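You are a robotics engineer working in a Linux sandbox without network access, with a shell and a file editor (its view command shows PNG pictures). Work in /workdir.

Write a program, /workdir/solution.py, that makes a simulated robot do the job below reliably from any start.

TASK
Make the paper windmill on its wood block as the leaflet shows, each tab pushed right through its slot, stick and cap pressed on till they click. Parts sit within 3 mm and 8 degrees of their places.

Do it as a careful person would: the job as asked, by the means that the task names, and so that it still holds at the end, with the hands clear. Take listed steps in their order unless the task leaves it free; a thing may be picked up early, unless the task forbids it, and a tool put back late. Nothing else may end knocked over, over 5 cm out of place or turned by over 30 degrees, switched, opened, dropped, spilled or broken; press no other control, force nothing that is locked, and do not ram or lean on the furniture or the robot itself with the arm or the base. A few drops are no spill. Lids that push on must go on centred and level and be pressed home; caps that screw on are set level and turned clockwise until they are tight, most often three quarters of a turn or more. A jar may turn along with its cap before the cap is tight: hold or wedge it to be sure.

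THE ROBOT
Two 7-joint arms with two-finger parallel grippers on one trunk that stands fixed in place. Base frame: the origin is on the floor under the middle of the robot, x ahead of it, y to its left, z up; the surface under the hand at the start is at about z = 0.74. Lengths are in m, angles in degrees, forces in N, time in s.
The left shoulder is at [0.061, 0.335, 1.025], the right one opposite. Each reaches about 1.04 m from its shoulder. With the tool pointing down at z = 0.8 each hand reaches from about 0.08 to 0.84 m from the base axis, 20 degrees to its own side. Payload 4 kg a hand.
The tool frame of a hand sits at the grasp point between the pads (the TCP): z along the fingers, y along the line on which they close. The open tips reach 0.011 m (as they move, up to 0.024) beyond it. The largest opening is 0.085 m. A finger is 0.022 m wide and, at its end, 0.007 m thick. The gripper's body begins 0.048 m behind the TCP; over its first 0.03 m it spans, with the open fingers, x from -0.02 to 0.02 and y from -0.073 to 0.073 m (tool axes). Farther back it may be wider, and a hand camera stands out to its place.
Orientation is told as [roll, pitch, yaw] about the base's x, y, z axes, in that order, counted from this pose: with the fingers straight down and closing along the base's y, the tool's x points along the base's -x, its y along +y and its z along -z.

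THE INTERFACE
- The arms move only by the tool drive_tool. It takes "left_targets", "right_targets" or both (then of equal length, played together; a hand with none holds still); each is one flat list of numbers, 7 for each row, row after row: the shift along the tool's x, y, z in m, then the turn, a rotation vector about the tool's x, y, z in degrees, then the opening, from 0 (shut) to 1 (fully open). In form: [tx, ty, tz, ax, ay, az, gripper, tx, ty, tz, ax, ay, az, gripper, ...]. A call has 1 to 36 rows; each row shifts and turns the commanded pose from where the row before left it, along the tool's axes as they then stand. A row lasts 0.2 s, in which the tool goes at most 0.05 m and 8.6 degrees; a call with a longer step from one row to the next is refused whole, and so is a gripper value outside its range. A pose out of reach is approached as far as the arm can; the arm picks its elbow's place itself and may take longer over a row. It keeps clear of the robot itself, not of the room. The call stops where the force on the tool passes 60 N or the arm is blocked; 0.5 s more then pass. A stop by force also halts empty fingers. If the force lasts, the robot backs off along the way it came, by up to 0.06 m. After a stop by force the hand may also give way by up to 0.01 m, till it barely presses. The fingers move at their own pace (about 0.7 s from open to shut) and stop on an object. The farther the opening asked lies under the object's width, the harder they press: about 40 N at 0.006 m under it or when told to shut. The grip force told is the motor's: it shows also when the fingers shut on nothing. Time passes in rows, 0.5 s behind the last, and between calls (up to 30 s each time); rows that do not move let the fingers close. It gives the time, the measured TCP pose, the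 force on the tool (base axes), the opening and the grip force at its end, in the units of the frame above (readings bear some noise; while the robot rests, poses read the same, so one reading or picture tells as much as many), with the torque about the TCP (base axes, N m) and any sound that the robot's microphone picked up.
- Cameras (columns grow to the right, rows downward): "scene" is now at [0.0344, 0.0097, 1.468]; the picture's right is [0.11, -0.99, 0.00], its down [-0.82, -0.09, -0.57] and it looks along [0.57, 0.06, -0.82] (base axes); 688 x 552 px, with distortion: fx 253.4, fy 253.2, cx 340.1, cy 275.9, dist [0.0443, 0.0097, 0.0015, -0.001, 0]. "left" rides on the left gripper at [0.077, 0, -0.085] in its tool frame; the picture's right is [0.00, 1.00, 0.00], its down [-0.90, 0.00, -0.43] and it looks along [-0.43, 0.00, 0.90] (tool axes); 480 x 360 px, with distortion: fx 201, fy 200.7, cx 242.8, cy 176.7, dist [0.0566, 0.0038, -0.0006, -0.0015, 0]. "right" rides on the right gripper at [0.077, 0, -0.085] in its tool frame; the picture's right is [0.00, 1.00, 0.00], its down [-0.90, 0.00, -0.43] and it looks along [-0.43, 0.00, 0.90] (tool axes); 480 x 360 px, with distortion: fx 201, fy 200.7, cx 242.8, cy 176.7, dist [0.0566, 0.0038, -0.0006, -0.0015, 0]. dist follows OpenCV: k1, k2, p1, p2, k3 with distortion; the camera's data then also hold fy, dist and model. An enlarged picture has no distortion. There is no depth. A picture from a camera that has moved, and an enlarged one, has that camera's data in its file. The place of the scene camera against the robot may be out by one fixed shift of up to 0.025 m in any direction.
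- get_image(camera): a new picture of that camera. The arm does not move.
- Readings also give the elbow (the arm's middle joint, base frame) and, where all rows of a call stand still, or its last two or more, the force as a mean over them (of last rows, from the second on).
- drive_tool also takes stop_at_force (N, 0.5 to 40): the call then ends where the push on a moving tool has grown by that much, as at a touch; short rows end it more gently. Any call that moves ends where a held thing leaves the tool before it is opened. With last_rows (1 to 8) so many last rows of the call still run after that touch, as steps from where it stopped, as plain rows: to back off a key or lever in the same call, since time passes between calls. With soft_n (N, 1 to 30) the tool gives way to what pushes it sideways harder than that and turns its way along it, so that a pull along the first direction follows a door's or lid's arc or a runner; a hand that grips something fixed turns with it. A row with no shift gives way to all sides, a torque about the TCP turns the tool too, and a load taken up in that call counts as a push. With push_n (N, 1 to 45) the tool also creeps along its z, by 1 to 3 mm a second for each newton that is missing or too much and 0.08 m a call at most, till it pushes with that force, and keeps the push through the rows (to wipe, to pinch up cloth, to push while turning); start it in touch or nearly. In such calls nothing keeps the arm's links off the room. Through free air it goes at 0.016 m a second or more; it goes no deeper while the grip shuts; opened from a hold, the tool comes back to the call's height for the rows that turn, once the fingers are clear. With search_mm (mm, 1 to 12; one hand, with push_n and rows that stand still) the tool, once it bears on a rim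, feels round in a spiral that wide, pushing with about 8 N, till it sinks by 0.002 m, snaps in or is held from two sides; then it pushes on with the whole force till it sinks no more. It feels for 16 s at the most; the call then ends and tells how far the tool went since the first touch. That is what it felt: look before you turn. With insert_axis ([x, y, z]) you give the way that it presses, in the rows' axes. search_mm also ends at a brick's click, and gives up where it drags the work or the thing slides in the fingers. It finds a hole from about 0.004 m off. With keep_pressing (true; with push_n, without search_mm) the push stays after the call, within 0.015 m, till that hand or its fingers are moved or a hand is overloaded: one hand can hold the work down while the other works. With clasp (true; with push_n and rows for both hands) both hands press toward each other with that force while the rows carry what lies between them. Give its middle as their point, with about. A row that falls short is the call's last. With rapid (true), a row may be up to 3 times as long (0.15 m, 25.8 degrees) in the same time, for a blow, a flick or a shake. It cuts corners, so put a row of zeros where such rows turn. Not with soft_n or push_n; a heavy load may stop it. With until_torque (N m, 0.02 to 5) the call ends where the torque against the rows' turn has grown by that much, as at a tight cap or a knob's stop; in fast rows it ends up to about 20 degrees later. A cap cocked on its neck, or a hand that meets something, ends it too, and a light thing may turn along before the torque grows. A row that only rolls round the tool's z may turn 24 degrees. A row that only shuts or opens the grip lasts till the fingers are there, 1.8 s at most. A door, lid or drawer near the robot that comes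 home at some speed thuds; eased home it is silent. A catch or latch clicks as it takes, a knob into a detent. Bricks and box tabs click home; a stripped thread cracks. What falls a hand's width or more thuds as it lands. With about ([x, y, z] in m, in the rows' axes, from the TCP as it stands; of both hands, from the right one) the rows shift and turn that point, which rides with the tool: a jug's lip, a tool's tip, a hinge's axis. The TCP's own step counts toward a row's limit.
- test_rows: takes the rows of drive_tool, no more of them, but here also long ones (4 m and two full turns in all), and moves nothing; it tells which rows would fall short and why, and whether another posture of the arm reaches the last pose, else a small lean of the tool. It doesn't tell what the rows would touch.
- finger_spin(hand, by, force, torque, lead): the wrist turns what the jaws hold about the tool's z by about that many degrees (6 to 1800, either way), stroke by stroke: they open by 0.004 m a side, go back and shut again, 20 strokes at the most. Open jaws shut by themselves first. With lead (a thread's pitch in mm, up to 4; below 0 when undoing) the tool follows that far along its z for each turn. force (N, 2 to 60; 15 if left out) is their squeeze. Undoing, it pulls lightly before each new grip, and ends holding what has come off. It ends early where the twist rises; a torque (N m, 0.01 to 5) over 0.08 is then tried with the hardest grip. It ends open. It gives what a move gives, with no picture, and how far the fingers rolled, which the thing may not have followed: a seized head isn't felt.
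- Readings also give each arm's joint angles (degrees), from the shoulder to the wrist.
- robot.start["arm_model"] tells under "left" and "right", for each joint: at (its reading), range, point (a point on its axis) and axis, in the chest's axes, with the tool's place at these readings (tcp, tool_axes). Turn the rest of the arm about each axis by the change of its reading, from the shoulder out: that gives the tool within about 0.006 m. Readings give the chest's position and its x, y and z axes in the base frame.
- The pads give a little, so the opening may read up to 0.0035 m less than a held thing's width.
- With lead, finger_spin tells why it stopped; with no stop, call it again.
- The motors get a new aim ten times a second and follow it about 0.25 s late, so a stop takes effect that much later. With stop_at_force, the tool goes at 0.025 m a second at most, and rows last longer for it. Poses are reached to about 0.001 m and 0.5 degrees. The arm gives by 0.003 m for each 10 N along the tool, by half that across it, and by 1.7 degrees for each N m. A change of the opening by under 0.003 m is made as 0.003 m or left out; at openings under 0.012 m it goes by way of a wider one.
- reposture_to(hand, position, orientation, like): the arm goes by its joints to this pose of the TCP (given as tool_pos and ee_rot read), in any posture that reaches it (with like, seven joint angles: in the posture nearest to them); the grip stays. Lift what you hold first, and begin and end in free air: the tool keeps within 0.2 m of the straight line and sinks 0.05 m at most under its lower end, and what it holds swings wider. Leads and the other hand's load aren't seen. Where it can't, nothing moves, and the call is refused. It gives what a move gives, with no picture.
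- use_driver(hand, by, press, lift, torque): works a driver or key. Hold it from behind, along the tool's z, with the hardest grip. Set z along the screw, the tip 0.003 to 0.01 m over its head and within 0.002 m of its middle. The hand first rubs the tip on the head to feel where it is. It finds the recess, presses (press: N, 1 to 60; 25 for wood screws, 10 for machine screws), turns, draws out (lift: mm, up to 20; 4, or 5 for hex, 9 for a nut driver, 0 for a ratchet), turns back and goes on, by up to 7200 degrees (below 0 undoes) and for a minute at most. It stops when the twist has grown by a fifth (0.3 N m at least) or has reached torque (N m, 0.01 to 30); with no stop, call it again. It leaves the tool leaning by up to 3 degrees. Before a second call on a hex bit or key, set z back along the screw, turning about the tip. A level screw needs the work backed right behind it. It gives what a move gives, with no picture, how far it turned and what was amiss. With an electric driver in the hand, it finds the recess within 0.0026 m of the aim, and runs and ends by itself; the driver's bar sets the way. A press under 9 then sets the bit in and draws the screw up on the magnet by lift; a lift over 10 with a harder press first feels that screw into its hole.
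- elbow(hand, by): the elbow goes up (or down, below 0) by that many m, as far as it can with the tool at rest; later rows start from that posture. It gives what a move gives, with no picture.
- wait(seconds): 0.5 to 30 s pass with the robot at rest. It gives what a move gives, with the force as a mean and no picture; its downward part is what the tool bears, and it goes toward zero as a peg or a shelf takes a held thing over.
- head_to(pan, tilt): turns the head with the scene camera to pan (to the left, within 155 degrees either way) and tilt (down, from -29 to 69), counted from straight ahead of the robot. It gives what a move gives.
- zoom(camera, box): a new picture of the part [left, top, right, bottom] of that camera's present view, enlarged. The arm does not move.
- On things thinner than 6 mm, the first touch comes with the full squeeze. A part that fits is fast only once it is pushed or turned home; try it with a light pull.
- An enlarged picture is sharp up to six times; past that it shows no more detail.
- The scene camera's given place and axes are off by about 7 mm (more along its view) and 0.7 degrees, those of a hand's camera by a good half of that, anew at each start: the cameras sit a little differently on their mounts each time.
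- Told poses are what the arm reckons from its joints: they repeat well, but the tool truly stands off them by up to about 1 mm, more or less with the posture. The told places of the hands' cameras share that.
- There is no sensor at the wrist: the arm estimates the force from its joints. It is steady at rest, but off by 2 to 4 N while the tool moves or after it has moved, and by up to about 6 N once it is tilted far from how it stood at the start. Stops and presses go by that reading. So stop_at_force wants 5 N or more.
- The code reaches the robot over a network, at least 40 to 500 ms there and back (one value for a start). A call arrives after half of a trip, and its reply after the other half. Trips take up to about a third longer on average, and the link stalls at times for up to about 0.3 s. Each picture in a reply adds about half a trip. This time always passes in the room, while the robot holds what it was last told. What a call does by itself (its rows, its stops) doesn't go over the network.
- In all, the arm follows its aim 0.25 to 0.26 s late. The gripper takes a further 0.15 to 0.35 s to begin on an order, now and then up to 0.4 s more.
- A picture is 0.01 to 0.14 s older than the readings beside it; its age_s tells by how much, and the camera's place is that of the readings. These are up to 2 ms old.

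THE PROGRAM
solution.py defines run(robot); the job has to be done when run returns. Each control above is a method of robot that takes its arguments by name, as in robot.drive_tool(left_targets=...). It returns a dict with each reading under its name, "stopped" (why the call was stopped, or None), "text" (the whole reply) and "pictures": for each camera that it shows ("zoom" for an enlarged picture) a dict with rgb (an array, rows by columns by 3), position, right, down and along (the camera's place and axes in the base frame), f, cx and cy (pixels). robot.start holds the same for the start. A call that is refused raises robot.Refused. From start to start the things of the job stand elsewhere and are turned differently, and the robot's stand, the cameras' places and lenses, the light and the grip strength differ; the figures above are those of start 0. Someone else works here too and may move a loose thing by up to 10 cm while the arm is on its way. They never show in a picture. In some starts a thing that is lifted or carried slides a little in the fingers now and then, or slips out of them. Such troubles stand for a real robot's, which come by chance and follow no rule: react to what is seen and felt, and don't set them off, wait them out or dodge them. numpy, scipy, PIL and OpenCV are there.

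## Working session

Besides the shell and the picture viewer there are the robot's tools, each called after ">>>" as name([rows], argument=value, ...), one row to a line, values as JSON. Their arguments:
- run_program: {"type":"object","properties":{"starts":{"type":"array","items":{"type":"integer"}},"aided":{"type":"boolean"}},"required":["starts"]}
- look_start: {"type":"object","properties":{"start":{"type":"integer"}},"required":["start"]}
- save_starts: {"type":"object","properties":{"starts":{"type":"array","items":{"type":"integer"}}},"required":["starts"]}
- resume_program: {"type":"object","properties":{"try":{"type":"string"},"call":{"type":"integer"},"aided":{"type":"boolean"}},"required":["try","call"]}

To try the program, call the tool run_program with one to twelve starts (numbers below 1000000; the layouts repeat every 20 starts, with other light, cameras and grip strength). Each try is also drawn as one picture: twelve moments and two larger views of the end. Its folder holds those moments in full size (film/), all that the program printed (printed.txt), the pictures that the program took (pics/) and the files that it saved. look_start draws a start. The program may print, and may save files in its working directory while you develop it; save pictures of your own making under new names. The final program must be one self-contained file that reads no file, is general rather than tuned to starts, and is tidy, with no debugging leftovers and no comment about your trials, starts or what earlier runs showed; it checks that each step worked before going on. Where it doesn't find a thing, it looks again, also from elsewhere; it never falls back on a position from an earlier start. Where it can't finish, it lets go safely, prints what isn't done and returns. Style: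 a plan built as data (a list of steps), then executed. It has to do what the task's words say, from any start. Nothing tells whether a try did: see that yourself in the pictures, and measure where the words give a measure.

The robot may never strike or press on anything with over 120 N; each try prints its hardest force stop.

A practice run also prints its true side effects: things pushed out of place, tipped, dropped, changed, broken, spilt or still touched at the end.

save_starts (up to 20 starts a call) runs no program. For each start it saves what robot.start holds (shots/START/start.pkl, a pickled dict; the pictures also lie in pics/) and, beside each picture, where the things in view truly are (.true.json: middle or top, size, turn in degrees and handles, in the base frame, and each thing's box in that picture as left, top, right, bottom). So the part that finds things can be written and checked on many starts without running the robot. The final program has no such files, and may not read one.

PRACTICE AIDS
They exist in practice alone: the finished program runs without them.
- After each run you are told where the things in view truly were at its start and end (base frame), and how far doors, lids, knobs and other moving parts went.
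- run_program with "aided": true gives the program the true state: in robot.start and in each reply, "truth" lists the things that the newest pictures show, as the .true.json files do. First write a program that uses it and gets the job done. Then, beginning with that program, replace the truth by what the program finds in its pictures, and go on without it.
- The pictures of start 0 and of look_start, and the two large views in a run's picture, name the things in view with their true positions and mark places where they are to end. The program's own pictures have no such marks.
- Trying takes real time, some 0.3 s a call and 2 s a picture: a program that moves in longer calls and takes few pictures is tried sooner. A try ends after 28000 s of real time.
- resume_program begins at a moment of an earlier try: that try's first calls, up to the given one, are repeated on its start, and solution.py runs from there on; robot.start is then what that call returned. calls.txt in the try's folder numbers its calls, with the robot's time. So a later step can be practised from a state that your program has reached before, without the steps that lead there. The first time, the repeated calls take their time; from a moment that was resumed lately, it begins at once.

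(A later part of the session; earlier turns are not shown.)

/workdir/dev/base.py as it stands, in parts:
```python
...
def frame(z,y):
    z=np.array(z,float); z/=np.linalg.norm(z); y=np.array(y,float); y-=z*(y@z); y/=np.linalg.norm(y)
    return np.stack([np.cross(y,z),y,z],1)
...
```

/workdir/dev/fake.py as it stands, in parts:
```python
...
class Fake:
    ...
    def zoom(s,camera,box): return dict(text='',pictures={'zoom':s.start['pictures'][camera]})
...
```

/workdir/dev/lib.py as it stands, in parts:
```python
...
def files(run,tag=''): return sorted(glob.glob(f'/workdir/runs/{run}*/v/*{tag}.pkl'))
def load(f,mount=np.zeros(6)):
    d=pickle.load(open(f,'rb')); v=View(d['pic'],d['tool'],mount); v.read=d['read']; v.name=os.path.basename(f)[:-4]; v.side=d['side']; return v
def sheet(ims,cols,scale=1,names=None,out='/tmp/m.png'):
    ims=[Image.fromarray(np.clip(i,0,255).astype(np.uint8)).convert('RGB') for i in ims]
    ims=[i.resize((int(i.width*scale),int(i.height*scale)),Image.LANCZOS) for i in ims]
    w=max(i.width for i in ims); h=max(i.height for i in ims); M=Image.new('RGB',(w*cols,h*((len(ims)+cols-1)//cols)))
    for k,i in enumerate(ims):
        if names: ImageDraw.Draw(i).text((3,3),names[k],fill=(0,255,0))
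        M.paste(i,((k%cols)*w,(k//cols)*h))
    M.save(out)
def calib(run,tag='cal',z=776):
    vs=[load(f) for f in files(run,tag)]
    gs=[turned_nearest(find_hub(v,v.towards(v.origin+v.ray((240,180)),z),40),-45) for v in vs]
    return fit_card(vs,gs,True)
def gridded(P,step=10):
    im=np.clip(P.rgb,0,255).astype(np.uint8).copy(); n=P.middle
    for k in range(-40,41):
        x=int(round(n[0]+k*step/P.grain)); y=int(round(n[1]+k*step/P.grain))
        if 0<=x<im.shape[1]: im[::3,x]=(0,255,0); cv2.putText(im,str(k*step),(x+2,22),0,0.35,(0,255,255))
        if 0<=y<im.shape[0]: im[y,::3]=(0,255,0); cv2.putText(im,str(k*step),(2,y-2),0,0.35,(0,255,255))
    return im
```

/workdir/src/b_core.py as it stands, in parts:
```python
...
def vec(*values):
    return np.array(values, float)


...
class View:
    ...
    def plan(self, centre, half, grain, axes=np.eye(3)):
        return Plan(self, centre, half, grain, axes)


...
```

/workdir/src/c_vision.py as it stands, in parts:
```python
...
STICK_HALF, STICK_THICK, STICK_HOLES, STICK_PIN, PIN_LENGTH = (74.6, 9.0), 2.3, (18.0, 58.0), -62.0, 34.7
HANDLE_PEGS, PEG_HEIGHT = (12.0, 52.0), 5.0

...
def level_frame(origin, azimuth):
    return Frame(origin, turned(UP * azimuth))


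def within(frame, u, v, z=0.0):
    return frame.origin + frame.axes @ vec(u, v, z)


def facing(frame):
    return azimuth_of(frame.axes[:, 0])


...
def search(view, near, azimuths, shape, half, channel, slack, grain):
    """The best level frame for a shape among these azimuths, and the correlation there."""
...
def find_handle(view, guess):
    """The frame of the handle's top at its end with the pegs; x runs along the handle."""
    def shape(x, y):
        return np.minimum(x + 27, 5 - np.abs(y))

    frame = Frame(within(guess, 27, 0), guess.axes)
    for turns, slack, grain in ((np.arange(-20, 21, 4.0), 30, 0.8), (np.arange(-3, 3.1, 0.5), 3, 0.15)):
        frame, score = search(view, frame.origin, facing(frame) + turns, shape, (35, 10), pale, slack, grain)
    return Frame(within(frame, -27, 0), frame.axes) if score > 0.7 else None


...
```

```bash
cd /workdir; for f in dbg lib show fake e6 e7 e8 e9; do echo "=== $f"; cat dev/$f.py; done; cat /tmp/t.py
```

```text
=== dbg

# ---- development hooks (not part of the final program)
import pickle, os, time
from PIL import Image
_count=[0]; TAG=['']
_call=Link.call
def _logged(self, control, **a):
    r=_call(self, control, **a); _count[0]+=1
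    for k,p in (r.get('pictures') or {}).items():
        side=a.get('camera','scene')
        tool=Rotation.from_euler("xyz", self.readings[side+'_ee_rot'], degrees=True).as_matrix() @ DOWNWARD if side!='scene' else np.eye(3)
        os.makedirs('v',exist_ok=True)
        pickle.dump(dict(pic=p,tool=tool,side=side,read={k:v for k,v in self.readings.items() if k!='pictures'}),open('v/%03d_%s.pkl'%(_count[0],TAG[0]),'wb'))
    if r.get('stopped'): print('   call',_count[0],'stopped:',r['stopped'])
    return r
Link.call=_logged
def truth(link,name,all=False):
    o=[t for t in link.readings.get('truth',[]) if t['name']==name]
    return o if all else (o[0] if o else None)
def state(h):
    r=h.link.readings
    print('  ',h.side,'t',r['t'],'tip',h.pose.tip.round(1),'w',round(h.width,1),'F',h.reading('wrist_force'),'J',h.reading('joint angles').round().astype(int))
=== lib
import glob,pickle,sys,os
from PIL import Image, ImageDraw
for _f in sorted(glob.glob('/workdir/src/*.py')): exec(compile(open(_f).read(),_f,'exec'))
np.set_printoptions(linewidth=200,suppress=True,precision=2)
def files(run,tag=''): return sorted(glob.glob(f'/workdir/runs/{run}*/v/*{tag}.pkl'))
def load(f,mount=np.zeros(6)):
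    d=pickle.load(open(f,'rb')); v=View(d['pic'],d['tool'],mount); v.read=d['read']; v.name=os.path.basename(f)[:-4]; v.side=d['side']; return v
def sheet(ims,cols,scale=1,names=None,out='/tmp/m.png'):
    ims=[Image.fromarray(np.clip(i,0,255).astype(np.uint8)).convert('RGB') for i in ims]
    ims=[i.resize((int(i.width*scale),int(i.height*scale)),Image.LANCZOS) for i in ims]
    w=max(i.width for i in ims); h=max(i.height for i in ims); M=Image.new('RGB',(w*cols,h*((len(ims)+cols-1)//cols)))
    for k,i in enumerate(ims):
        if names: ImageDraw.Draw(i).text((3,3),names[k],fill=(0,255,0))
        M.paste(i,((k%cols)*w,(k//cols)*h))
    M.save(out)
def calib(run,tag='cal',z=776):
    vs=[load(f) for f in files(run,tag)]
    gs=[turned_nearest(find_hub(v,v.towards(v.origin+v.ray((240,180)),z),40),-45) for v in vs]
    return fit_card(vs,gs,True)
def gridded(P,step=10):
    im=np.clip(P.rgb,0,255).astype(np.uint8).copy(); n=P.middle
    for k in range(-40,41):
        x=int(round(n[0]+k*step/P.grain)); y=int(round(n[1]+k*step/P.grain))
        if 0<=x<im.shape[1]: im[::3,x]=(0,255,0); cv2.putText(im,str(k*step),(x+2,22),0,0.35,(0,255,255))
        if 0<=y<im.shape[0]: im[y,::3]=(0,255,0); cv2.putText(im,str(k*step),(2,y-2),0,0.35,(0,255,255))
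    return im
=== show
exec(open('/workdir/dev/lib.py').read())
# show.py run cols scale [tag|a-b ...]
fs=[]
for t in sys.argv[4:] or ['']:
    if t[0:1].isdigit():
        a,b=(t.split('-')*2)[:2]; fs+=[f for f in files(sys.argv[1]) if int(a)<=int(os.path.basename(f)[:3])<=int(b)]
    else: fs+=files(sys.argv[1],t)
vs=[load(f) for f in fs]; sheet([v.rgb for v in vs],int(sys.argv[2]),float(sys.argv[3]),[v.name for v in vs])
=== fake
"""kinematic stand-in for the robot: checks rows and joint room offline"""
import pickle, numpy as np
class Fake:
    class Refused(Exception): pass
    def __init__(s,n,G):
        s.G=G; s.start=pickle.load(open(f'/workdir/shots/{n}/start.pkl','rb')); s.r={k:v for k,v in s.start.items() if k!='pictures'}; s.r['stopped']=None; s.r['text']=''
        import json,glob
        T={}
        for f in glob.glob(f'/workdir/shots/{n}/pics/*.true.json'):
            d=json.load(open(f)); d=d if isinstance(d,list) else d.get('things',d)
            for t in d: T[(t['name'],tuple(t.get('centre',[])))]=t
        s.start['truth']=list(T.values())
        s.J={h:G['Joints'](s.start,h) for h in('left','right')}; s.room={'left':99,'right':99}; s.maxy=0; s.log=[]
    def drive_tool(s,left_targets=None,right_targets=None,**k):
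        G=s.G
        for h,t in (('left',left_targets),('right',right_targets)):
            if t is None: continue
            t=np.array(t).reshape(-1,7); assert len(t)<=36
            p=1000*np.array(s.r[h+'_tool_pos']); R=G['Rotation'].from_euler('xyz',s.r[h+'_ee_rot'],degrees=True).as_matrix()@G['DOWNWARD']; q=np.array(s.r[h+'_joint angles'])
            m=99
            for r in t:
                assert np.linalg.norm(r[:3])<=0.05 and np.linalg.norm(r[3:6])<=8.6 and 0<=r[6]<=1,r
                p=p+R@r[:3]*1000; R=R@G['turned'](r[3:6])
                tr=s.J[h].follow(q,[G['Pose'](p+R[:,2]*G['finger_reach'](85*r[6]),R,85*r[6])]); q=tr[0] if tr else q; m=min(m,s.J[h].room(q) if tr else -180)
                if h=='left': s.maxy=max(s.maxy,s.J[h].forward(q)[2][3:,1].max())
            s.room[h]=min(s.room[h],m); s.log.append((h,round(m),q.round().astype(int).tolist()))
            s.r[h+'_tool_pos']=p/1000; s.r[h+'_ee_rot']=G['Rotation'].from_matrix(R@G['DOWNWARD']).as_euler('xyz',degrees=True); s.r[h+'_joint angles']=q; s.r[h+'_grip_width']=t[-1,6]*.085
            s.r['t']+=0.2*len(t)+0.7
        return dict(s.r)
    def zoom(s,camera,box): return dict(text='',pictures={'zoom':s.start['pictures'][camera]})
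    def get_image(s,camera): return dict(text='',pictures={camera:s.start['pictures'][camera]})
    def reposture_to(s,hand,position,orientation,like):
        s.r[hand+'_tool_pos']=position; s.r[hand+'_ee_rot']=orientation; s.r[hand+'_joint angles']=like; s.log.append((hand,'R',np.round(like).astype(int).tolist())); s.r['t']+=8
        return dict(s.r)
=== e6
def reach(w): return 0.0107-0.0433+np.sqrt(0.05715**2-(w/2-0.0052)**2)
def run(robot):
    b=B(robot); b.show=lambda h:None
    C=np.array([0.575,0.115,0.776]); s=2**-.5
    U=np.array([-s,-s,0]); V=np.cross(UP,U)
    def P(u,v,z): return C+(u*U+v*V+z*UP)/1000
    RL=frame([0.15,-0.66,-0.72],[1,0.2,0]); 
    if RL[2,0]<0: RL=frame([0.15,-0.66,-0.72],[-1,-0.2,0])
    repost(b,'left',P(-15,-30,100)-RL[:,2]*0.024,RL)
    b.go('left',P(-15,-30,20)-RL[:,2]*0.024,RL,0)
    b.go('left',P(-15,-30,7)-RL[:,2]*0.024,RL,0,step=0.002); B.show(b,'left')
    def R(a):
        z=-U*np.sin(np.radians(a))-UP*np.cos(np.radians(a))
        return frame(z,-np.cross(z,V))
    repost(b,'right',P(150,15,100)-R(35)[:,2]*0.024,R(35))
    def pose(u,z,w,a,v=15):
        Q=R(a); n=-U*np.cos(np.radians(a))+UP*np.sin(np.radians(a))
        return (P(u,v,z)-n*w/2000-Q[:,2]*reach(w/1000),Q,w/85)
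    def log(x):
        l=b.last
        print(x,hinge(l,'fourth')[:2],hinge(l,'fourth')[3:],l['right_wrist_force'],l['right_grip_width'],l['text'].split('head pan')[1][20:],l['stopped'] or '')
    def pb(u,z,v=15,w=60,a=35): return pose(u-w*np.cos(np.radians(a)),z+w*np.sin(np.radians(a)),w,a,v)
    cs=lambda t:np.array([np.cos(np.radians(t)),np.sin(np.radians(t))])
    b.path('right',[pb(140,40),pb(135,-14)])
    H=np.array([79.4,5]); c=14*cs(55)
    b.path('right',[pb(122,-14),pb(121.5,-1.5)],step=0.006); log('A0')
    for t in (20,35,55):
        b.path('right',[pb(*(H+50*cs(t)-c))],step=0.006); log(t)
    b.path('right',[pb(*(H+36*cs(t))) for t in (75,95,115,125)],step=0.008); log('A')
    b.path('right',[pb(*(H+36*cs(t))) for t in (100,75)]+[pb(125,45),pb(125,45,76),pb(95,-14,76)],step=0.015); log('rel')
    Pv=np.array([44,0.])
    b.path('right',[pb(69,-14,76),pb(69,0,76)]+[pb(*(Pv+32*cs(t)-12*cs(55)),76) for t in (30,55)],step=0.006); log('B0')
    b.path('right',[pb(*(Pv+21*cs(t)),76) for t in (75,95)],step=0.005); log('B')
    b.path('right',[pb(65,17,76),pb(110,25,76),pose(75,60,60,35,76)],step=0.012); log('rel')
    k=0
    for x in [(72,55,45,35),(45,55,45,35),(33,45,45,35),(30,35,45,35),(35,29,35,35),(39,25,25,35),(41,22,18,35),(42,21,14,35),(40,20,14,35),(38,19,14,32),(36,18.5,14,29),(34,18,14,26),(32,18,14,26)]:
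        b.path('right',[pose(*x)]*2,step=0.005)
        if k>3: b.pic('right','a%x'%k,[150,100,330,235])
        k+=1
        log(x)
    b.path('right',[pose(25,25,35,26)]*3+[pose(50,80,35,26)],step=0.005)
    log('end'); b.pic('right','af',[150,60,330,195])
=== e7
def reach(w): return 0.0107-0.0433+np.sqrt(0.05715**2-(w/2-0.0052)**2)
cs=lambda t:np.array([np.cos(np.radians(t)),np.sin(np.radians(t))])
def jaws(al,be,w,tilt):
    """inner fingertip corner for a vane at al and tip at be between jaws w apart"""
    Hp=np.array([43.8,0])+35.9*cs(al); th=al+be; n=cs(-tilt); nt=cs(th-90)
    # outer face touches the apex or its corner touches the vane
    if 90-tilt>=al:
        d=(w-1.0+0.5*nt@n)/(-cs(th)@n)
    else:
        nv=cs(al-90)
        d=(0.5-w*n@nv-0.5*nt@nv)/(cs(th)@nv)
    return Hp+d*cs(th)+0.5*nt,d
def run(robot):
    b=B(robot); b.show=lambda h:None
    C=np.array([0.5755,0.115,0.776]); s=2**-.5
    U=np.array([*cs(-133.5),0]); V=np.cross(UP,U)
    def P(u,v,z): return C+(u*U+v*V+z*UP)/1000
    def R(a):
        z=-U*np.sin(np.radians(a))-UP*np.cos(np.radians(a))
        return frame(z,-np.cross(z,V))
    def pose(u,z,w,a,v=15):
        Q=R(a); n=-U*np.cos(np.radians(a))+UP*np.sin(np.radians(a))
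        return (P(u,v,z)-n*w/2000-Q[:,2]*reach(w/1000),Q,w/85)
    def log(x):
        l=b.last
        print(x,hinge(l,'fourth')[:2],hinge(l,'fourth')[3:],l['right_wrist_force'],l['right_grip_width'],l['text'].split('head pan')[1][20:],l['stopped'] or '')
    k=0
    for x in [(46,135,26,35),(50,145,18,33),(54,152,18,28),(57,156,18,25),(60,156,18,24),(63,155,18,23),(66,154,18,22),(69,153,18,20),(72,152,18,18),(76,150.5,18,16),(80,149.5,18,14),(82,149.5,18,14)]:
        A,d=jaws(*x)
        b.path('right',[pose(*A,x[2],x[3])]*2,step=0.005)
        if k>3: b.pic('right','a%x'%k,[150,100,330,235])
        k+=1
        log((x,A.round(1),round(d,1)))
    b.path('right',[pose(*(A+[-5,8]),32,14)]*3+[pose(40,80,32,14)],step=0.005)
    log('end'); b.pic('right','af',[150,60,330,195])
=== e8
def reach(w): return 0.0107-0.0433+np.sqrt(0.05715**2-(w/2-0.0052)**2)
cs=lambda t:np.array([np.cos(np.radians(t)),np.sin(np.radians(t))])
def jaws(al,be,w,tilt):
    """inner fingertip corner for a vane at al and tip at be between jaws w apart"""
    Hp=np.array([43.8,0])+35.9*cs(al); th=al+be; n=cs(-tilt); nt=cs(th-90)
    # outer face touches the apex or its corner touches the vane
    if 90-tilt>=al:
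        d=(w-1.0+0.5*nt@n)/(-cs(th)@n)
    else:
        nv=cs(al-90)
        d=(0.5-w*n@nv-0.5*nt@nv)/(cs(th)@nv)
    return Hp+d*cs(th)+0.5*nt,d
def run(robot):
    b=B(robot); b.show=lambda h:None
    C=np.array([0.5755,0.115,0.776]); s=2**-.5
    U=np.array([*cs(-133.5),0]); V=np.cross(UP,U)
    def P(u,v,z): return C+(u*U+v*V+z*UP)/1000
    def R(a):
        z=-U*np.sin(np.radians(a))-UP*np.cos(np.radians(a))
        return frame(z,-np.cross(z,V))
    def pose(u,z,w,a,v=15):
        Q=R(a); n=-U*np.cos(np.radians(a))+UP*np.sin(np.radians(a))
        return (P(u,v,z)-n*w/2000-Q[:,2]*reach(w/1000),Q,w/85)
    def log(x):
        l=b.last
        print(x,hinge(l,'fourth')[:2],hinge(l,'fourth')[3:],l['right_wrist_force'],l['right_grip_width'],l['text'].split('head pan')[1][20:],l['stopped'] or '')
    b.g['right']=32/85
    def pb(u,z,w,a): return pose(*(np.array([u,z])-w*cs(-a)),w,a)
    b.path('right',[pb(70,50,32,5),pb(62,22,32,5)],step=0.01)
    for u in (55,53,52,51,50,49,48,47,46,45,55):
        b.path('right',[pb(u,22,32,5)]*3,step=0.005); log(u)
    b.pic('right','a0',[150,100,330,235])
    b.path('right',[pb(70,60,32,5),pose(42,60,32,5),pose(44,32,32,5)],step=0.01)
    for u in (47,50,52,54,56,58,44):
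        b.path('right',[pose(u,32,32,5)]*3,step=0.005); log(u)
    b.pic('right','a1',[150,100,330,235])
=== e9
def run(robot):
    L=Link(robot); l=Hand(L,'left'); r=Hand(L,'right')
    T={}
    for t in robot.start['truth']: T.setdefault(t['name'],[]).append(np.array(t.get('centre',[0,0,0]))*1000)
    C=T['windmill card'][0]; l.joints.left_bound=C[1]+430
    r.travel(Pose(vec(400,-450,1050),attitude(0,0,90),85))
    TAG[0]='scene'; L.call('zoom',camera='scene',box=[190,190,490,380])
    def view(at,rot,dist,ahead=0):
        p=l.viewpoint(at,rot); ax=l.eye(p)[1]
        d=unit(ax[:,2]-ahead*ax[:,1])
        q=shifted(p,-d*dist); l.travel(q); state(l)
    TAG[0]='cal'
    for rot in (attitude(90,30,0),attitude(0,0,90),attitude(0,0,0),attitude(0,0,-90),attitude(80,35)):
        view(C,rot,220,0.15); l.look(C,85)
    TAG[0]='survey'
    view(C+vec(0,200,-25),attitude(180,5),360,0.0); l.snap()
    TAG[0]='stick'
    S=C+vec(2,165,-10)
    view(S+vec(10,0,0),attitude(180,15),200,0.1); l.look(S,80); l.look(S+vec(40,0,0),35)
    view(S+vec(10,0,0),attitude(-90,20),200,0.1); l.look(S,80); l.look(S+vec(-60,0,15),30)
    TAG[0]='part'
    for P in T.get('hub bead',[])+T.get('pin cap',[]):
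        q=max((l.viewpoint(P+UP*190,attitude(a,37)) for a in range(-120,181,30)),key=l.joints.ease); l.travel(q); state(l); l.look(P,25)
    TAG[0]='pegs'
    G=at_height(C+vec(0,-340,0),791)
    for off in ((0,0),(0,45),(-40,20)):
        q=l.viewpoint(G+vec(*off,170),attitude(90,37)); l.travel(q); print(np.round(l.pose.tip-q.tip,2)); state(l); l.look(G,45)
    l.snap()
exec(open('/workdir/dev/lib.py').read())
import time
ims=[]
for run in ('017_start4','017_start5','017_start16'):
    t=time.time(); card,m=calib(run); C=card.origin; print(run,C,time.time()-t)
    sv=load(files(run,'survey')[0],m)
    for k in (BEAD,CAP): print('  survey',k.name,[(b[0]-C).round() for b in blobs(sv,k,C+vec(0,170,-19),(260,260),1.0)])
    t=time.time(); s=find_stick(sv,C+vec(0,165,-10),100); print('  survey stick',s and (s.origin-C,facing(s)),time.time()-t)
    for f in files(run,'stick')[:3]:
        v=load(f,m); s=find_stick(v,C+vec(0,165,-10),40) or find_holes(v,level_frame(C+vec(0,165,-10),0),7); print('  stick',s and (s.origin-C,round(facing(s),2)))
    for f in files(run,'pegs'):
        v=load(f,m); t=time.time(); s=find_handle(v,level_frame(C+vec(4,-300,15),-90)); print('  handle',s and (s.origin-C,round(facing(s),2)),round(time.time()-t,1))
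    for f,k in zip(files(run,'part'),(BEAD,BEAD,CAP)):
        v=load(f,m); b=blobs(v,k,at_height(v.origin,757),25,0.2); p=describe(v,k,b[0][0]); print('  ',k.name,p.middle-C,p.stance,round(p.azimuth),b[0][1].sum()*.04); ims.append(v.rgb)
    v=load(files(run,'scene')[0]); t=time.time(); h=find_hub(v,vec(500,60,776),250); print('  scene',h and (h.origin-C,facing(h)),time.time()-t)
sheet(ims[3:],3,0.6)
```

View /workdir/start0/pics/000_scene.png

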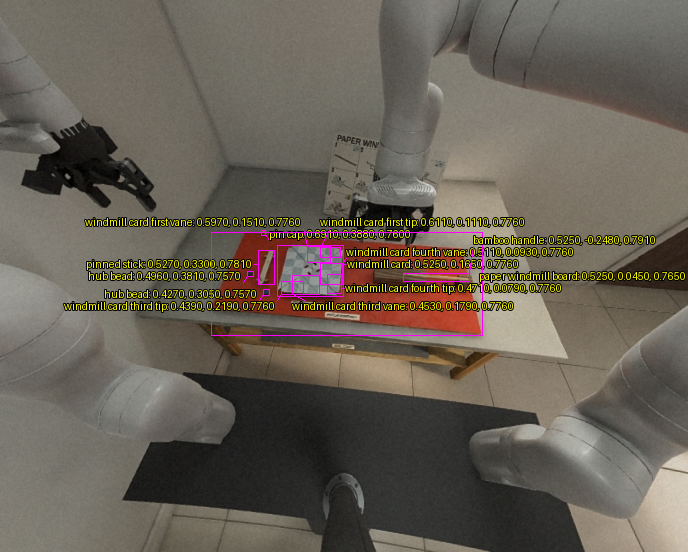

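```bash
cd /workdir; ls runs/017_start4/v; ls pics; python3 dev/show.py 017_start4 4 0.55 survey stick part pegs scene; python3 -c "
from PIL import Image; print(Image.open('/tmp/m.png').size)"
```

```text
002_scene.pkl
004_cal.pkl
006_cal.pkl
008_cal.pkl
010_cal.pkl
012_cal.pkl
014_survey.pkl
016_stick.pkl
017_stick.pkl
019_stick.pkl
020_stick.pkl
022_part.pkl
024_part.pkl
026_part.pkl
029_pegs.pkl
031_pegs.pkl
033_pegs.pkl
034_pegs.pkl
(1512, 1204)
```

View /tmp/m.png

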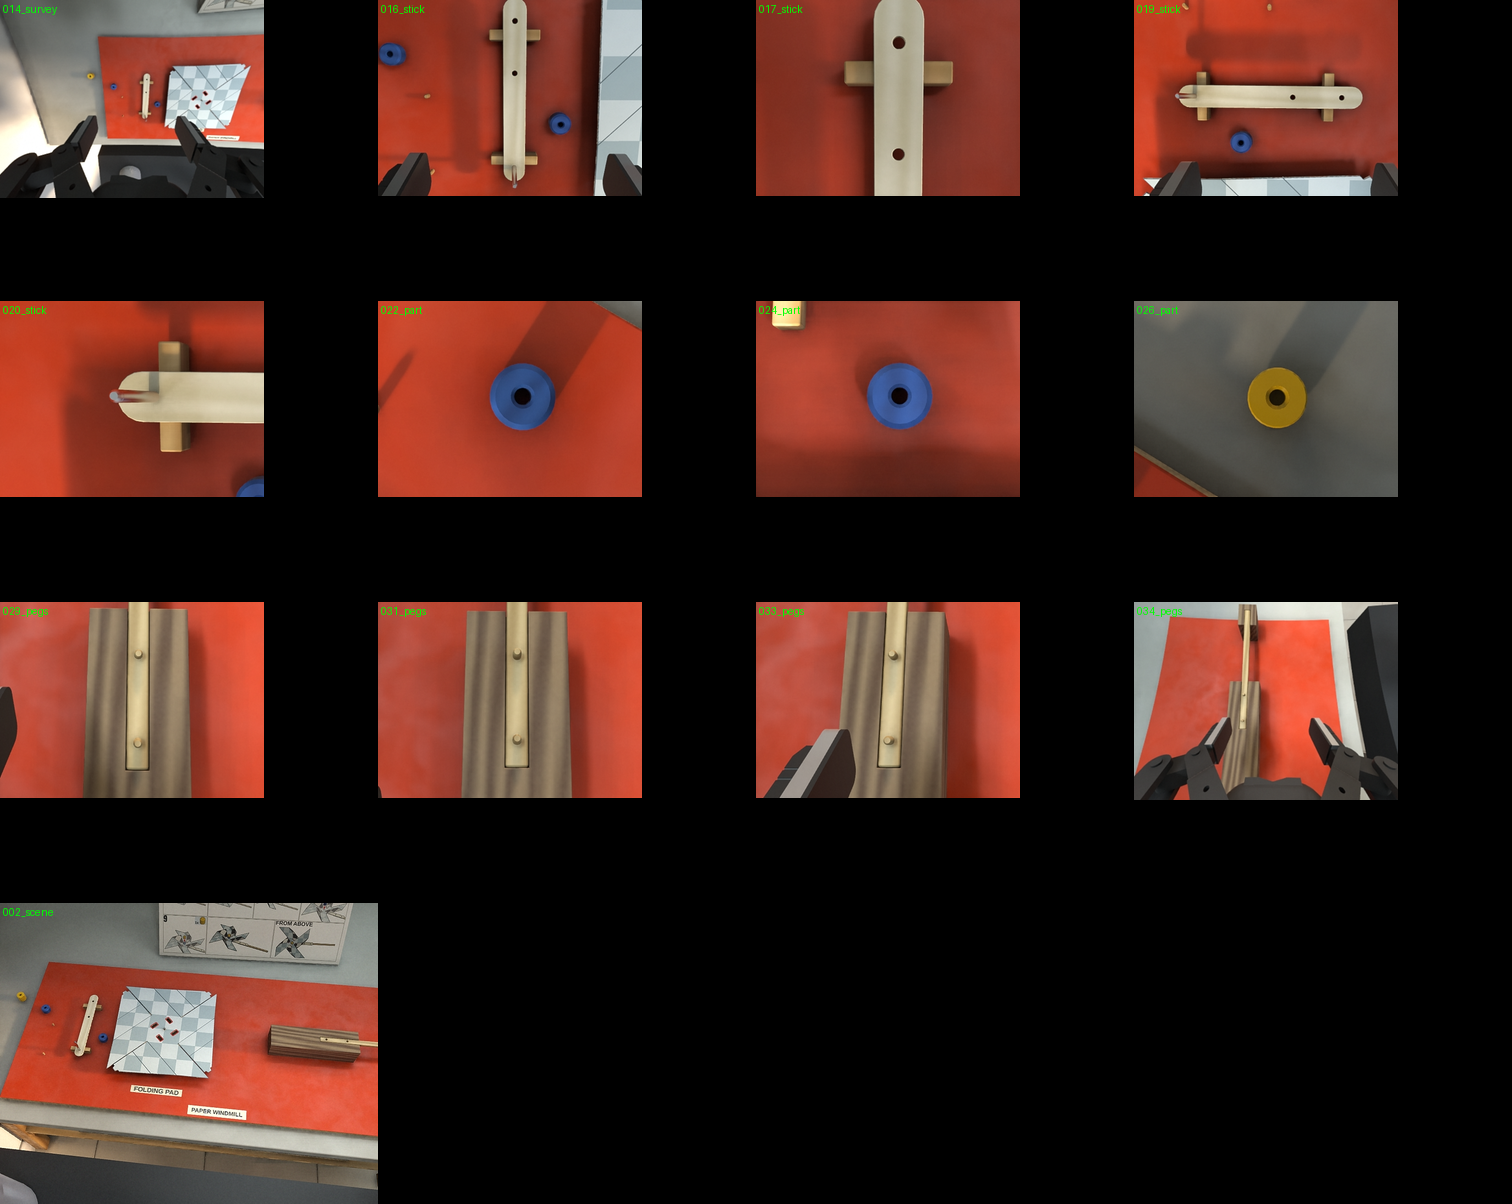

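```bash
cd /workdir; ls runs/002_start1/pics runs/003_start4/pics runs/004_start4/pics runs/005_start13/pics | head -80; cat dev/e1.py
```

```text
runs/002_start1/pics:
000_left.json
000_left.png
000_right.json
000_right.png
000_scene.json
000_scene.png

runs/003_start4/pics:
000_left.json
000_left.png
000_right.json
000_right.png
000_scene.json
000_scene.png
002_scene.json
002_scene.png
003_zoom.json
003_zoom.png
005_right.json
005_right.png
006_zoom.json
006_zoom.png
009_right.json
009_right.png
011_left.json
011_left.png
012_zoom.json
012_zoom.png
014_left.json
014_left.png

runs/004_start4/pics:
000_left.json
000_left.png
000_right.json
000_right.png
000_scene.json
000_scene.png
002_zoom.json
002_zoom.png
003_zoom.json
003_zoom.png
004_zoom.json
004_zoom.png
005_zoom.json
005_zoom.png
006_zoom.json
006_zoom.png
007_zoom.json
007_zoom.png
008_zoom.json
008_zoom.png
009_zoom.json
009_zoom.png
010_zoom.json
010_zoom.png
011_zoom.json
011_zoom.png
012_zoom.json
012_zoom.png
015_right.json
015_right.png
016_zoom.json
016_zoom.png
020_right.json
020_right.png
021_zoom.json
021_zoom.png
023_right.json
023_right.png
024_zoom.json
024_zoom.png
029_left.json
029_left.png
030_zoom.json
030_zoom.png
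032_left.json
032_left.png
033_zoom.json
def run(robot):
    b=B(robot)
    r=b.go('right',[0.35,-0.45,1.1],rpy())
    print(r['text']); print(r.keys(), r['pictures'].keys())
    b.pic('scene','s0')
    b.pic('scene','leaf',[290,80,450,230])
    # leaflet from the hand
    b.go('right',[0.58,-0.047,0.98],rpy(0,-45,0))
    b.pic('right','h0')
    b.pic('right','h0z',[60,30,420,300])
    b.go('right',[0.40,-0.3,0.90],rpy(0,0,0))
    b.pic('right','h1')
    b.go('left',[0.425,0.115,0.88],rpy(0,0,0))
    b.pic('left','c0')
    b.pic('left','c0z',[180,100,300,190])
    b.go('left',[0.425,0.29,0.87],rpy(0,0,0))
    b.pic('left','st0')
```

```bash
cd /workdir; python3 -c "
from PIL import Image
import glob
fs=sorted(glob.glob('runs/004_start4/pics/*zoom.png'))[:11]
ims=[Image.open(f) for f in fs]; print([i.size for i in ims])
w=400;h=330
M=Image.new('RGB',(w*4,h*3))
for k,i in enumerate(ims): i.thumbnail((w,h)); M.paste(i,((k%4)*w,(k//4)*h))
M.save('/tmp/m.png')"
```

```text
[(480, 358), (480, 358), (480, 358), (480, 358), (480, 358), (480, 358), (480, 358), (480, 358), (480, 358), (480, 358), (480, 358)]
```

View /tmp/m.png

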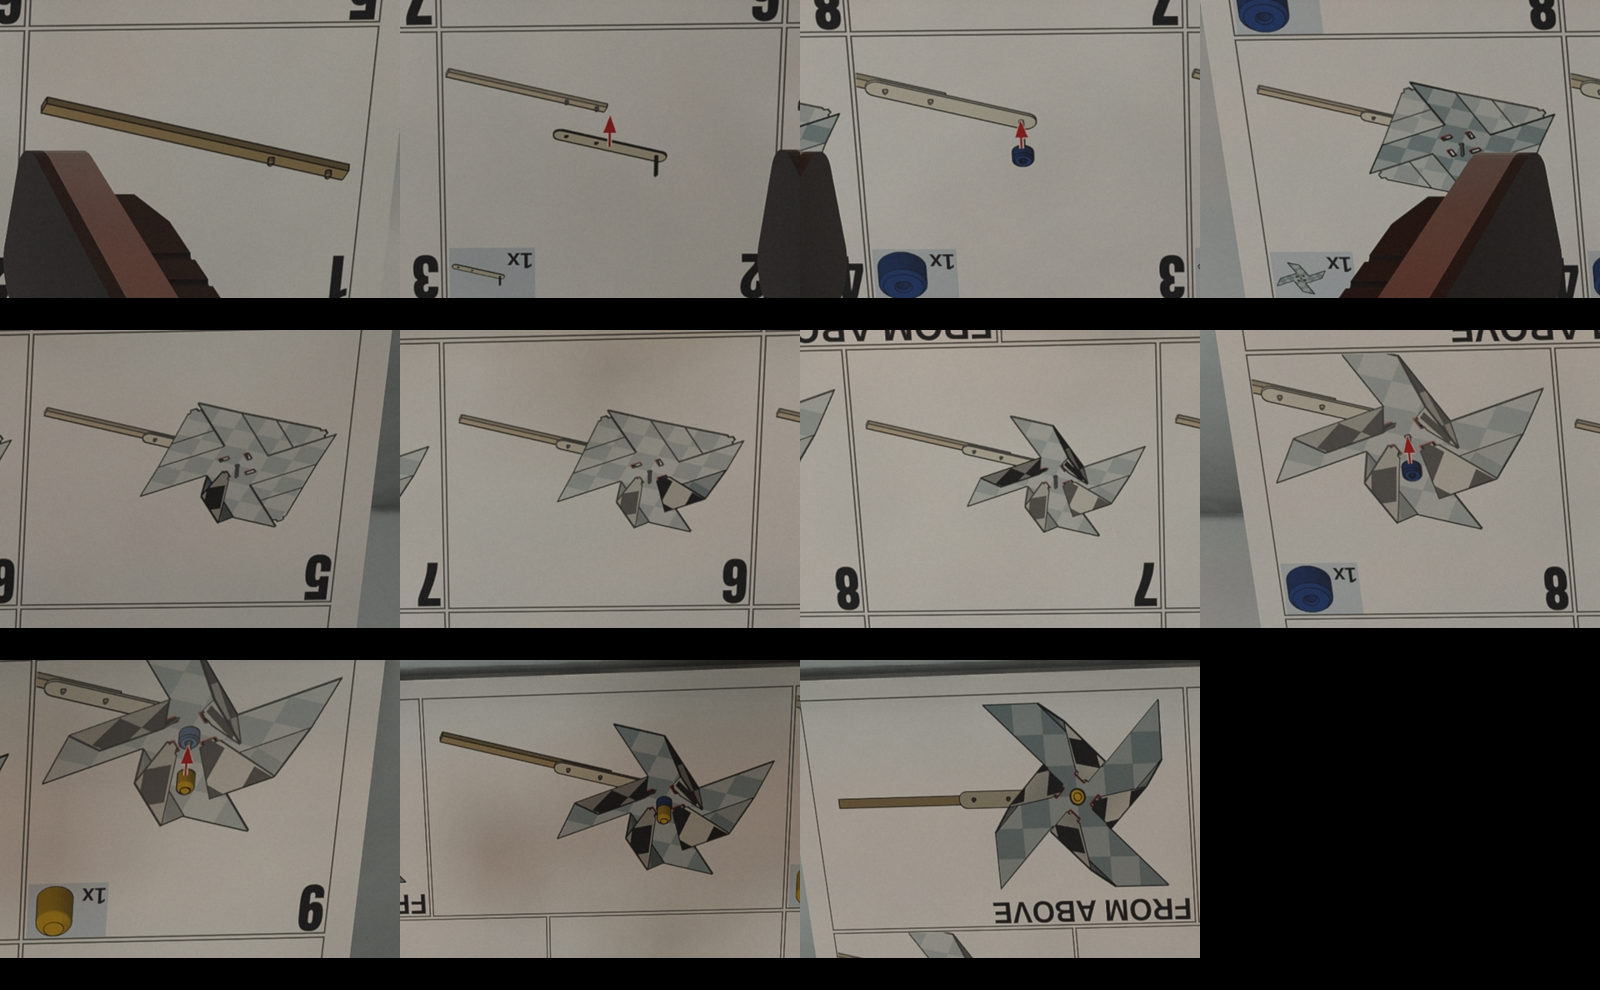

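```bash
cd /workdir; python3 - <<'E'
s=open('src/c_vision.py').read()
s=s.replace("frame, score = search(view, frame.origin, facing(frame) + turns, shape, (35, 10), pale, slack, grain)","frame, score = search(view, frame.origin, facing(frame) + turns, shape, (35, 10), greenness, slack, grain)")
open('src/c_vision.py','w').write(s)
E
cat > /tmp/t.py <<'E'
exec(open('/workdir/dev/lib.py').read())
import time
ims=[]
for run in ('017_start4','017_start5','017_start16'):
    card,m=calib(run); C=card.origin; print(run,C)
    for f in files(run,'pegs'):
        v=load(f,m); t=time.time(); s=find_handle(v,level_frame(C+vec(4,-300,15),-90)); print('  handle',s and (s.origin-C,round(facing(s),2)),round(time.time()-t,1))
        if s and len(ims)%4<3 or True:
            P=v.plan(within(s,32,0,5),(34,10),0.1,s.axes); im=np.clip(P.rgb,0,255).astype(np.uint8).copy()
            for x in (-20,20): cv2.circle(im,(int(P.middle[0]+x*10),int(P.middle[1])),21,(255,0,0),1)
            ims.append(im)
    print([ (t['name'],t['centre']) for t in v.read['truth'] if 'handle' in t['name']])
sheet(ims,2,1)
E
python3 /tmp/t.py
```

```text
017_start4 [426.15 116.11 776.94]
  handle (array([   0.63, -308.73,   15.  ]), np.float64(-90.2)) 0.2
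  handle (array([   0.2 , -308.91,   15.  ]), np.float64(-90.12)) 0.2
  handle (array([   0.4 , -308.89,   15.  ]), np.float64(-90.18)) 0.1
  handle (array([   0.8 , -308.92,   15.  ]), np.float64(-90.59)) 0.2
[('bamboo handle', [0.425, -0.298, 0.791])]
017_start5 [575.1   65.17 776.06]
  handle (array([  -0.05, -308.55,   15.  ]), np.float64(-90.0)) 0.2
  handle (array([  -0.13, -308.81,   15.  ]), np.float64(-89.98)) 0.2
  handle (array([  -0.04, -308.38,   15.  ]), np.float64(-90.02)) 0.1
  handle (array([   0.25, -308.75,   15.  ]), np.float64(-90.12)) 0.2
[('bamboo handle', [0.575, -0.348, 0.791])]
017_start16 [526.96 -35.92 775.3 ]
  handle (array([  -0.91, -308.95,   15.  ]), np.float64(-89.68)) 0.2
  handle (array([  -0.23, -309.  ,   15.  ]), np.float64(-89.66)) 0.1
  handle (array([  -0.67, -308.63,   15.  ]), np.float64(-89.74)) 0.2
  handle (array([  -0.25, -308.64,   15.  ]), np.float64(-90.09)) 0.1
[('bamboo handle', [0.525, -0.448, 0.791])]
```

View /tmp/m.png

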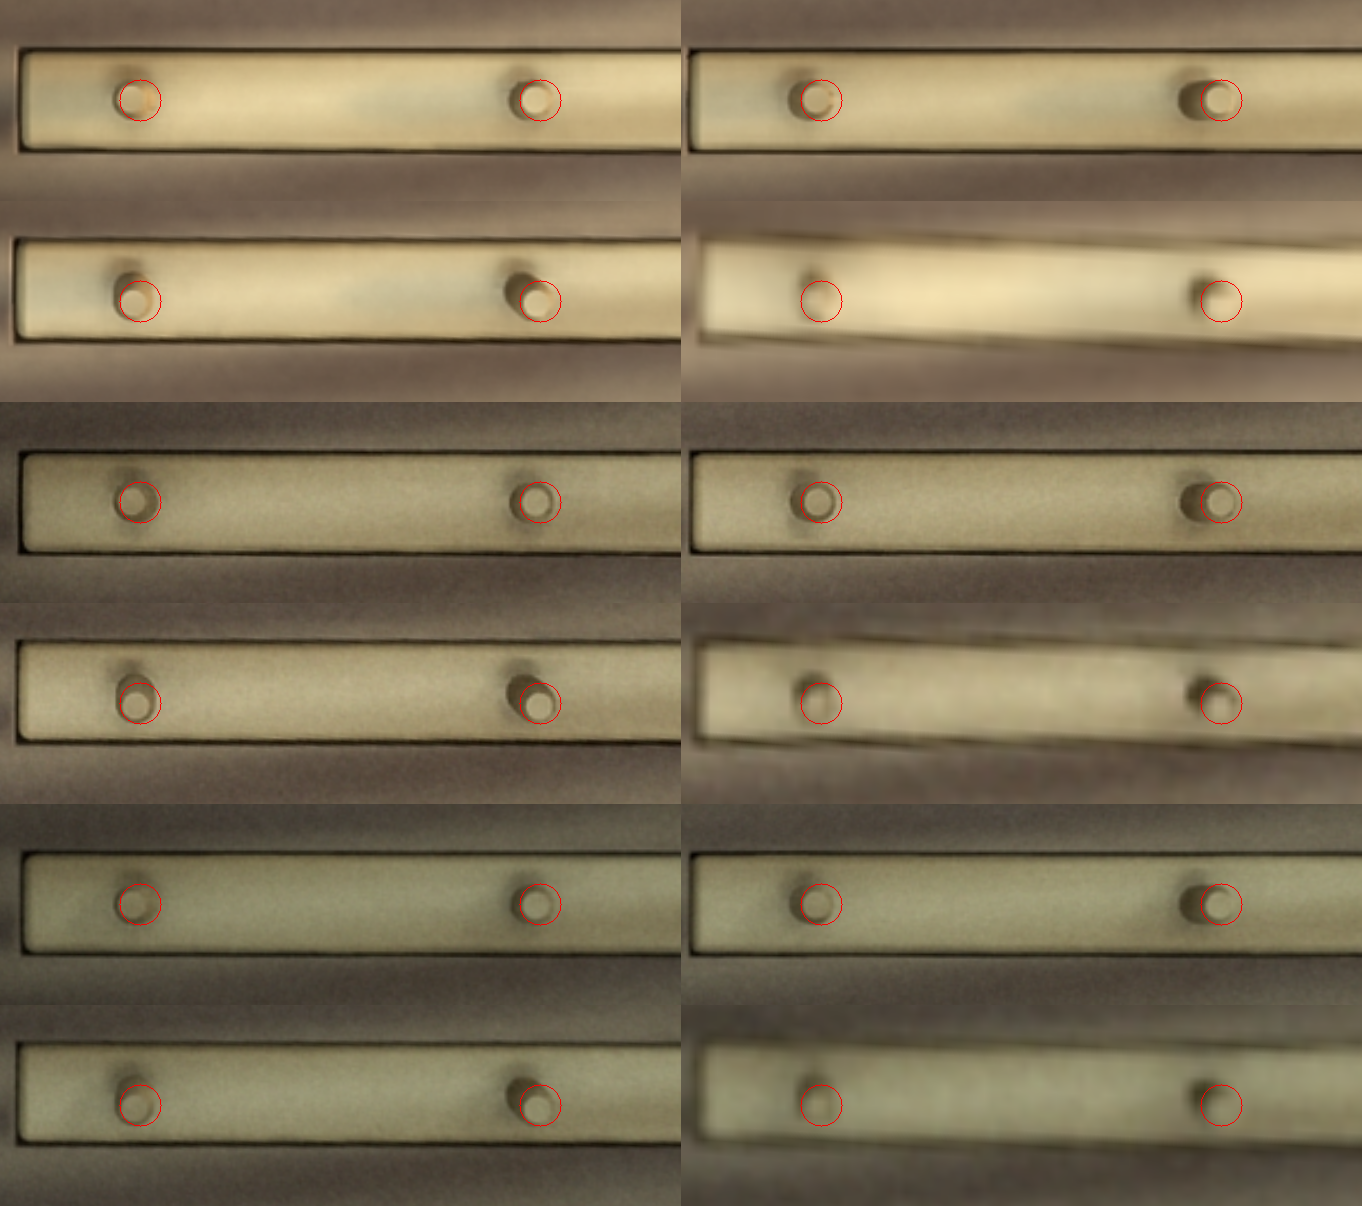

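```bash
cd /workdir; sed -i 's/HANDLE_PEGS, PEG_HEIGHT = (12.0, 52.0), 5.0/HANDLE_PEGS, PEG_HEIGHT = (11.5, 51.5), 5.0/' src/c_vision.py
cat > /tmp/t.py <<'E'
exec(open('/workdir/dev/lib.py').read())
exec(open('/workdir/dev/fake.py').read())
ims=[]
for run in ('017_start4','017_start5','017_start16'):
    card,m=calib(run); C=card.origin
    for f in (files(run,'stick')[0],):
        v=load(f,m); P=v.plan(C+vec(-20,200,-25),(70,65),0.3); ims.append(gridded(P))
sheet(ims,3,1)
for n in range(20):
    T={}
    for t in Fake(n,globals()).start['truth']: T.setdefault(t['name'],[]).append(np.array(t.get('centre',[0,0,0]))*1000)
    C=T['windmill card'][0]
    print(n,C.round().astype(int),'stick',(T['pinned stick'][0]-C).round().astype(int),'beads',*[(b-C).round().astype(int) for b in T.get('hub bead',[])],'cap',*[(b-C).round().astype(int) for b in T.get('pin cap',[])])
E
python3 /tmp/t.py
```

```text
0 [525 165 776] stick [  2 165   5] beads [-98 140 -19] [-29 216 -19] cap [166 223 -16]
1 [475  65 776] stick [  2 165   5] beads [ 39 309 -30] [-20 213 -19] cap [130 238 -16]
2 [475 115 776] stick [  2 165   5] beads [160 271 -19] [104 145 -19] cap [ 85 224 -16]
3 [525 115 776] stick [  2 165   5] beads [116 297 -19] [  7 126 -19] cap [119 201 -16]
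4 [425 115 776] stick [  2 165   5] beads [ 35 265 -19] [-23 126 -19] cap [ 66 332 -27]
5 [575  65 776] stick [  2 165   5] beads [-32 319 -28] [ 65 238 -19] cap [135 259 -16]
6 [525  15 776] stick [  2 165   5] beads [-25 114 -19] [ 21 294 -19] cap [ 99 250 -16]
7 [425 115 776] stick [  2 165   5] beads [130  95 -19] [-127   76  -19] cap [ 96 284 -16]
8 [525 115 776] stick [  2 165   5] beads [-98 286 -19] [-117  192  -19] cap [152 274 -16]
9 [475  15 776] stick [  2 165   5] beads [-87 216 -19] [133 282 -19] cap [140 207 -16]
10 [425  15 776] stick [  2 165   5] beads [ 43 242 -19] [122 270 -19] cap [134 218 -16]
11 [575 165 776] stick [  2 165   5] beads [-31 243 -19] [-141  201  -19] cap [ 94 223 -16]
12 [425  15 776] stick [  2 165   5] beads [-117  241  -19] [-80 219 -19] cap [ 86 292 -16]
13 [575 115 776] stick [  2 165   5] beads [-121  272  -19] [144 290 -19] cap [111 221 -16]
14 [425  65 776] stick [  2 165   5] beads [ 23 130 -19] [-42 269 -19] cap [159 285 -16]
15 [425  15 776] stick [  2 165   5] beads [ 79 233 -19] [-104  137  -19] cap [102 284 -16]
16 [525 -35 776] stick [  2 165   5] beads [107 159 -19] [-135  212  -19] cap [134 225 -16]
17 [525 115 776] stick [  2 165   5] beads [-81 204 -19] [-136  142  -19] cap [107 214 -16]
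18 [475  15 776] stick [  2 165   5] beads [-53 206 -19] [ 10 297 -19] cap [120 200 -16]
19 [475  65 776] stick [  2 165   5] beads [139 112 -19] [138 289 -19] cap [123 227 -16]
```

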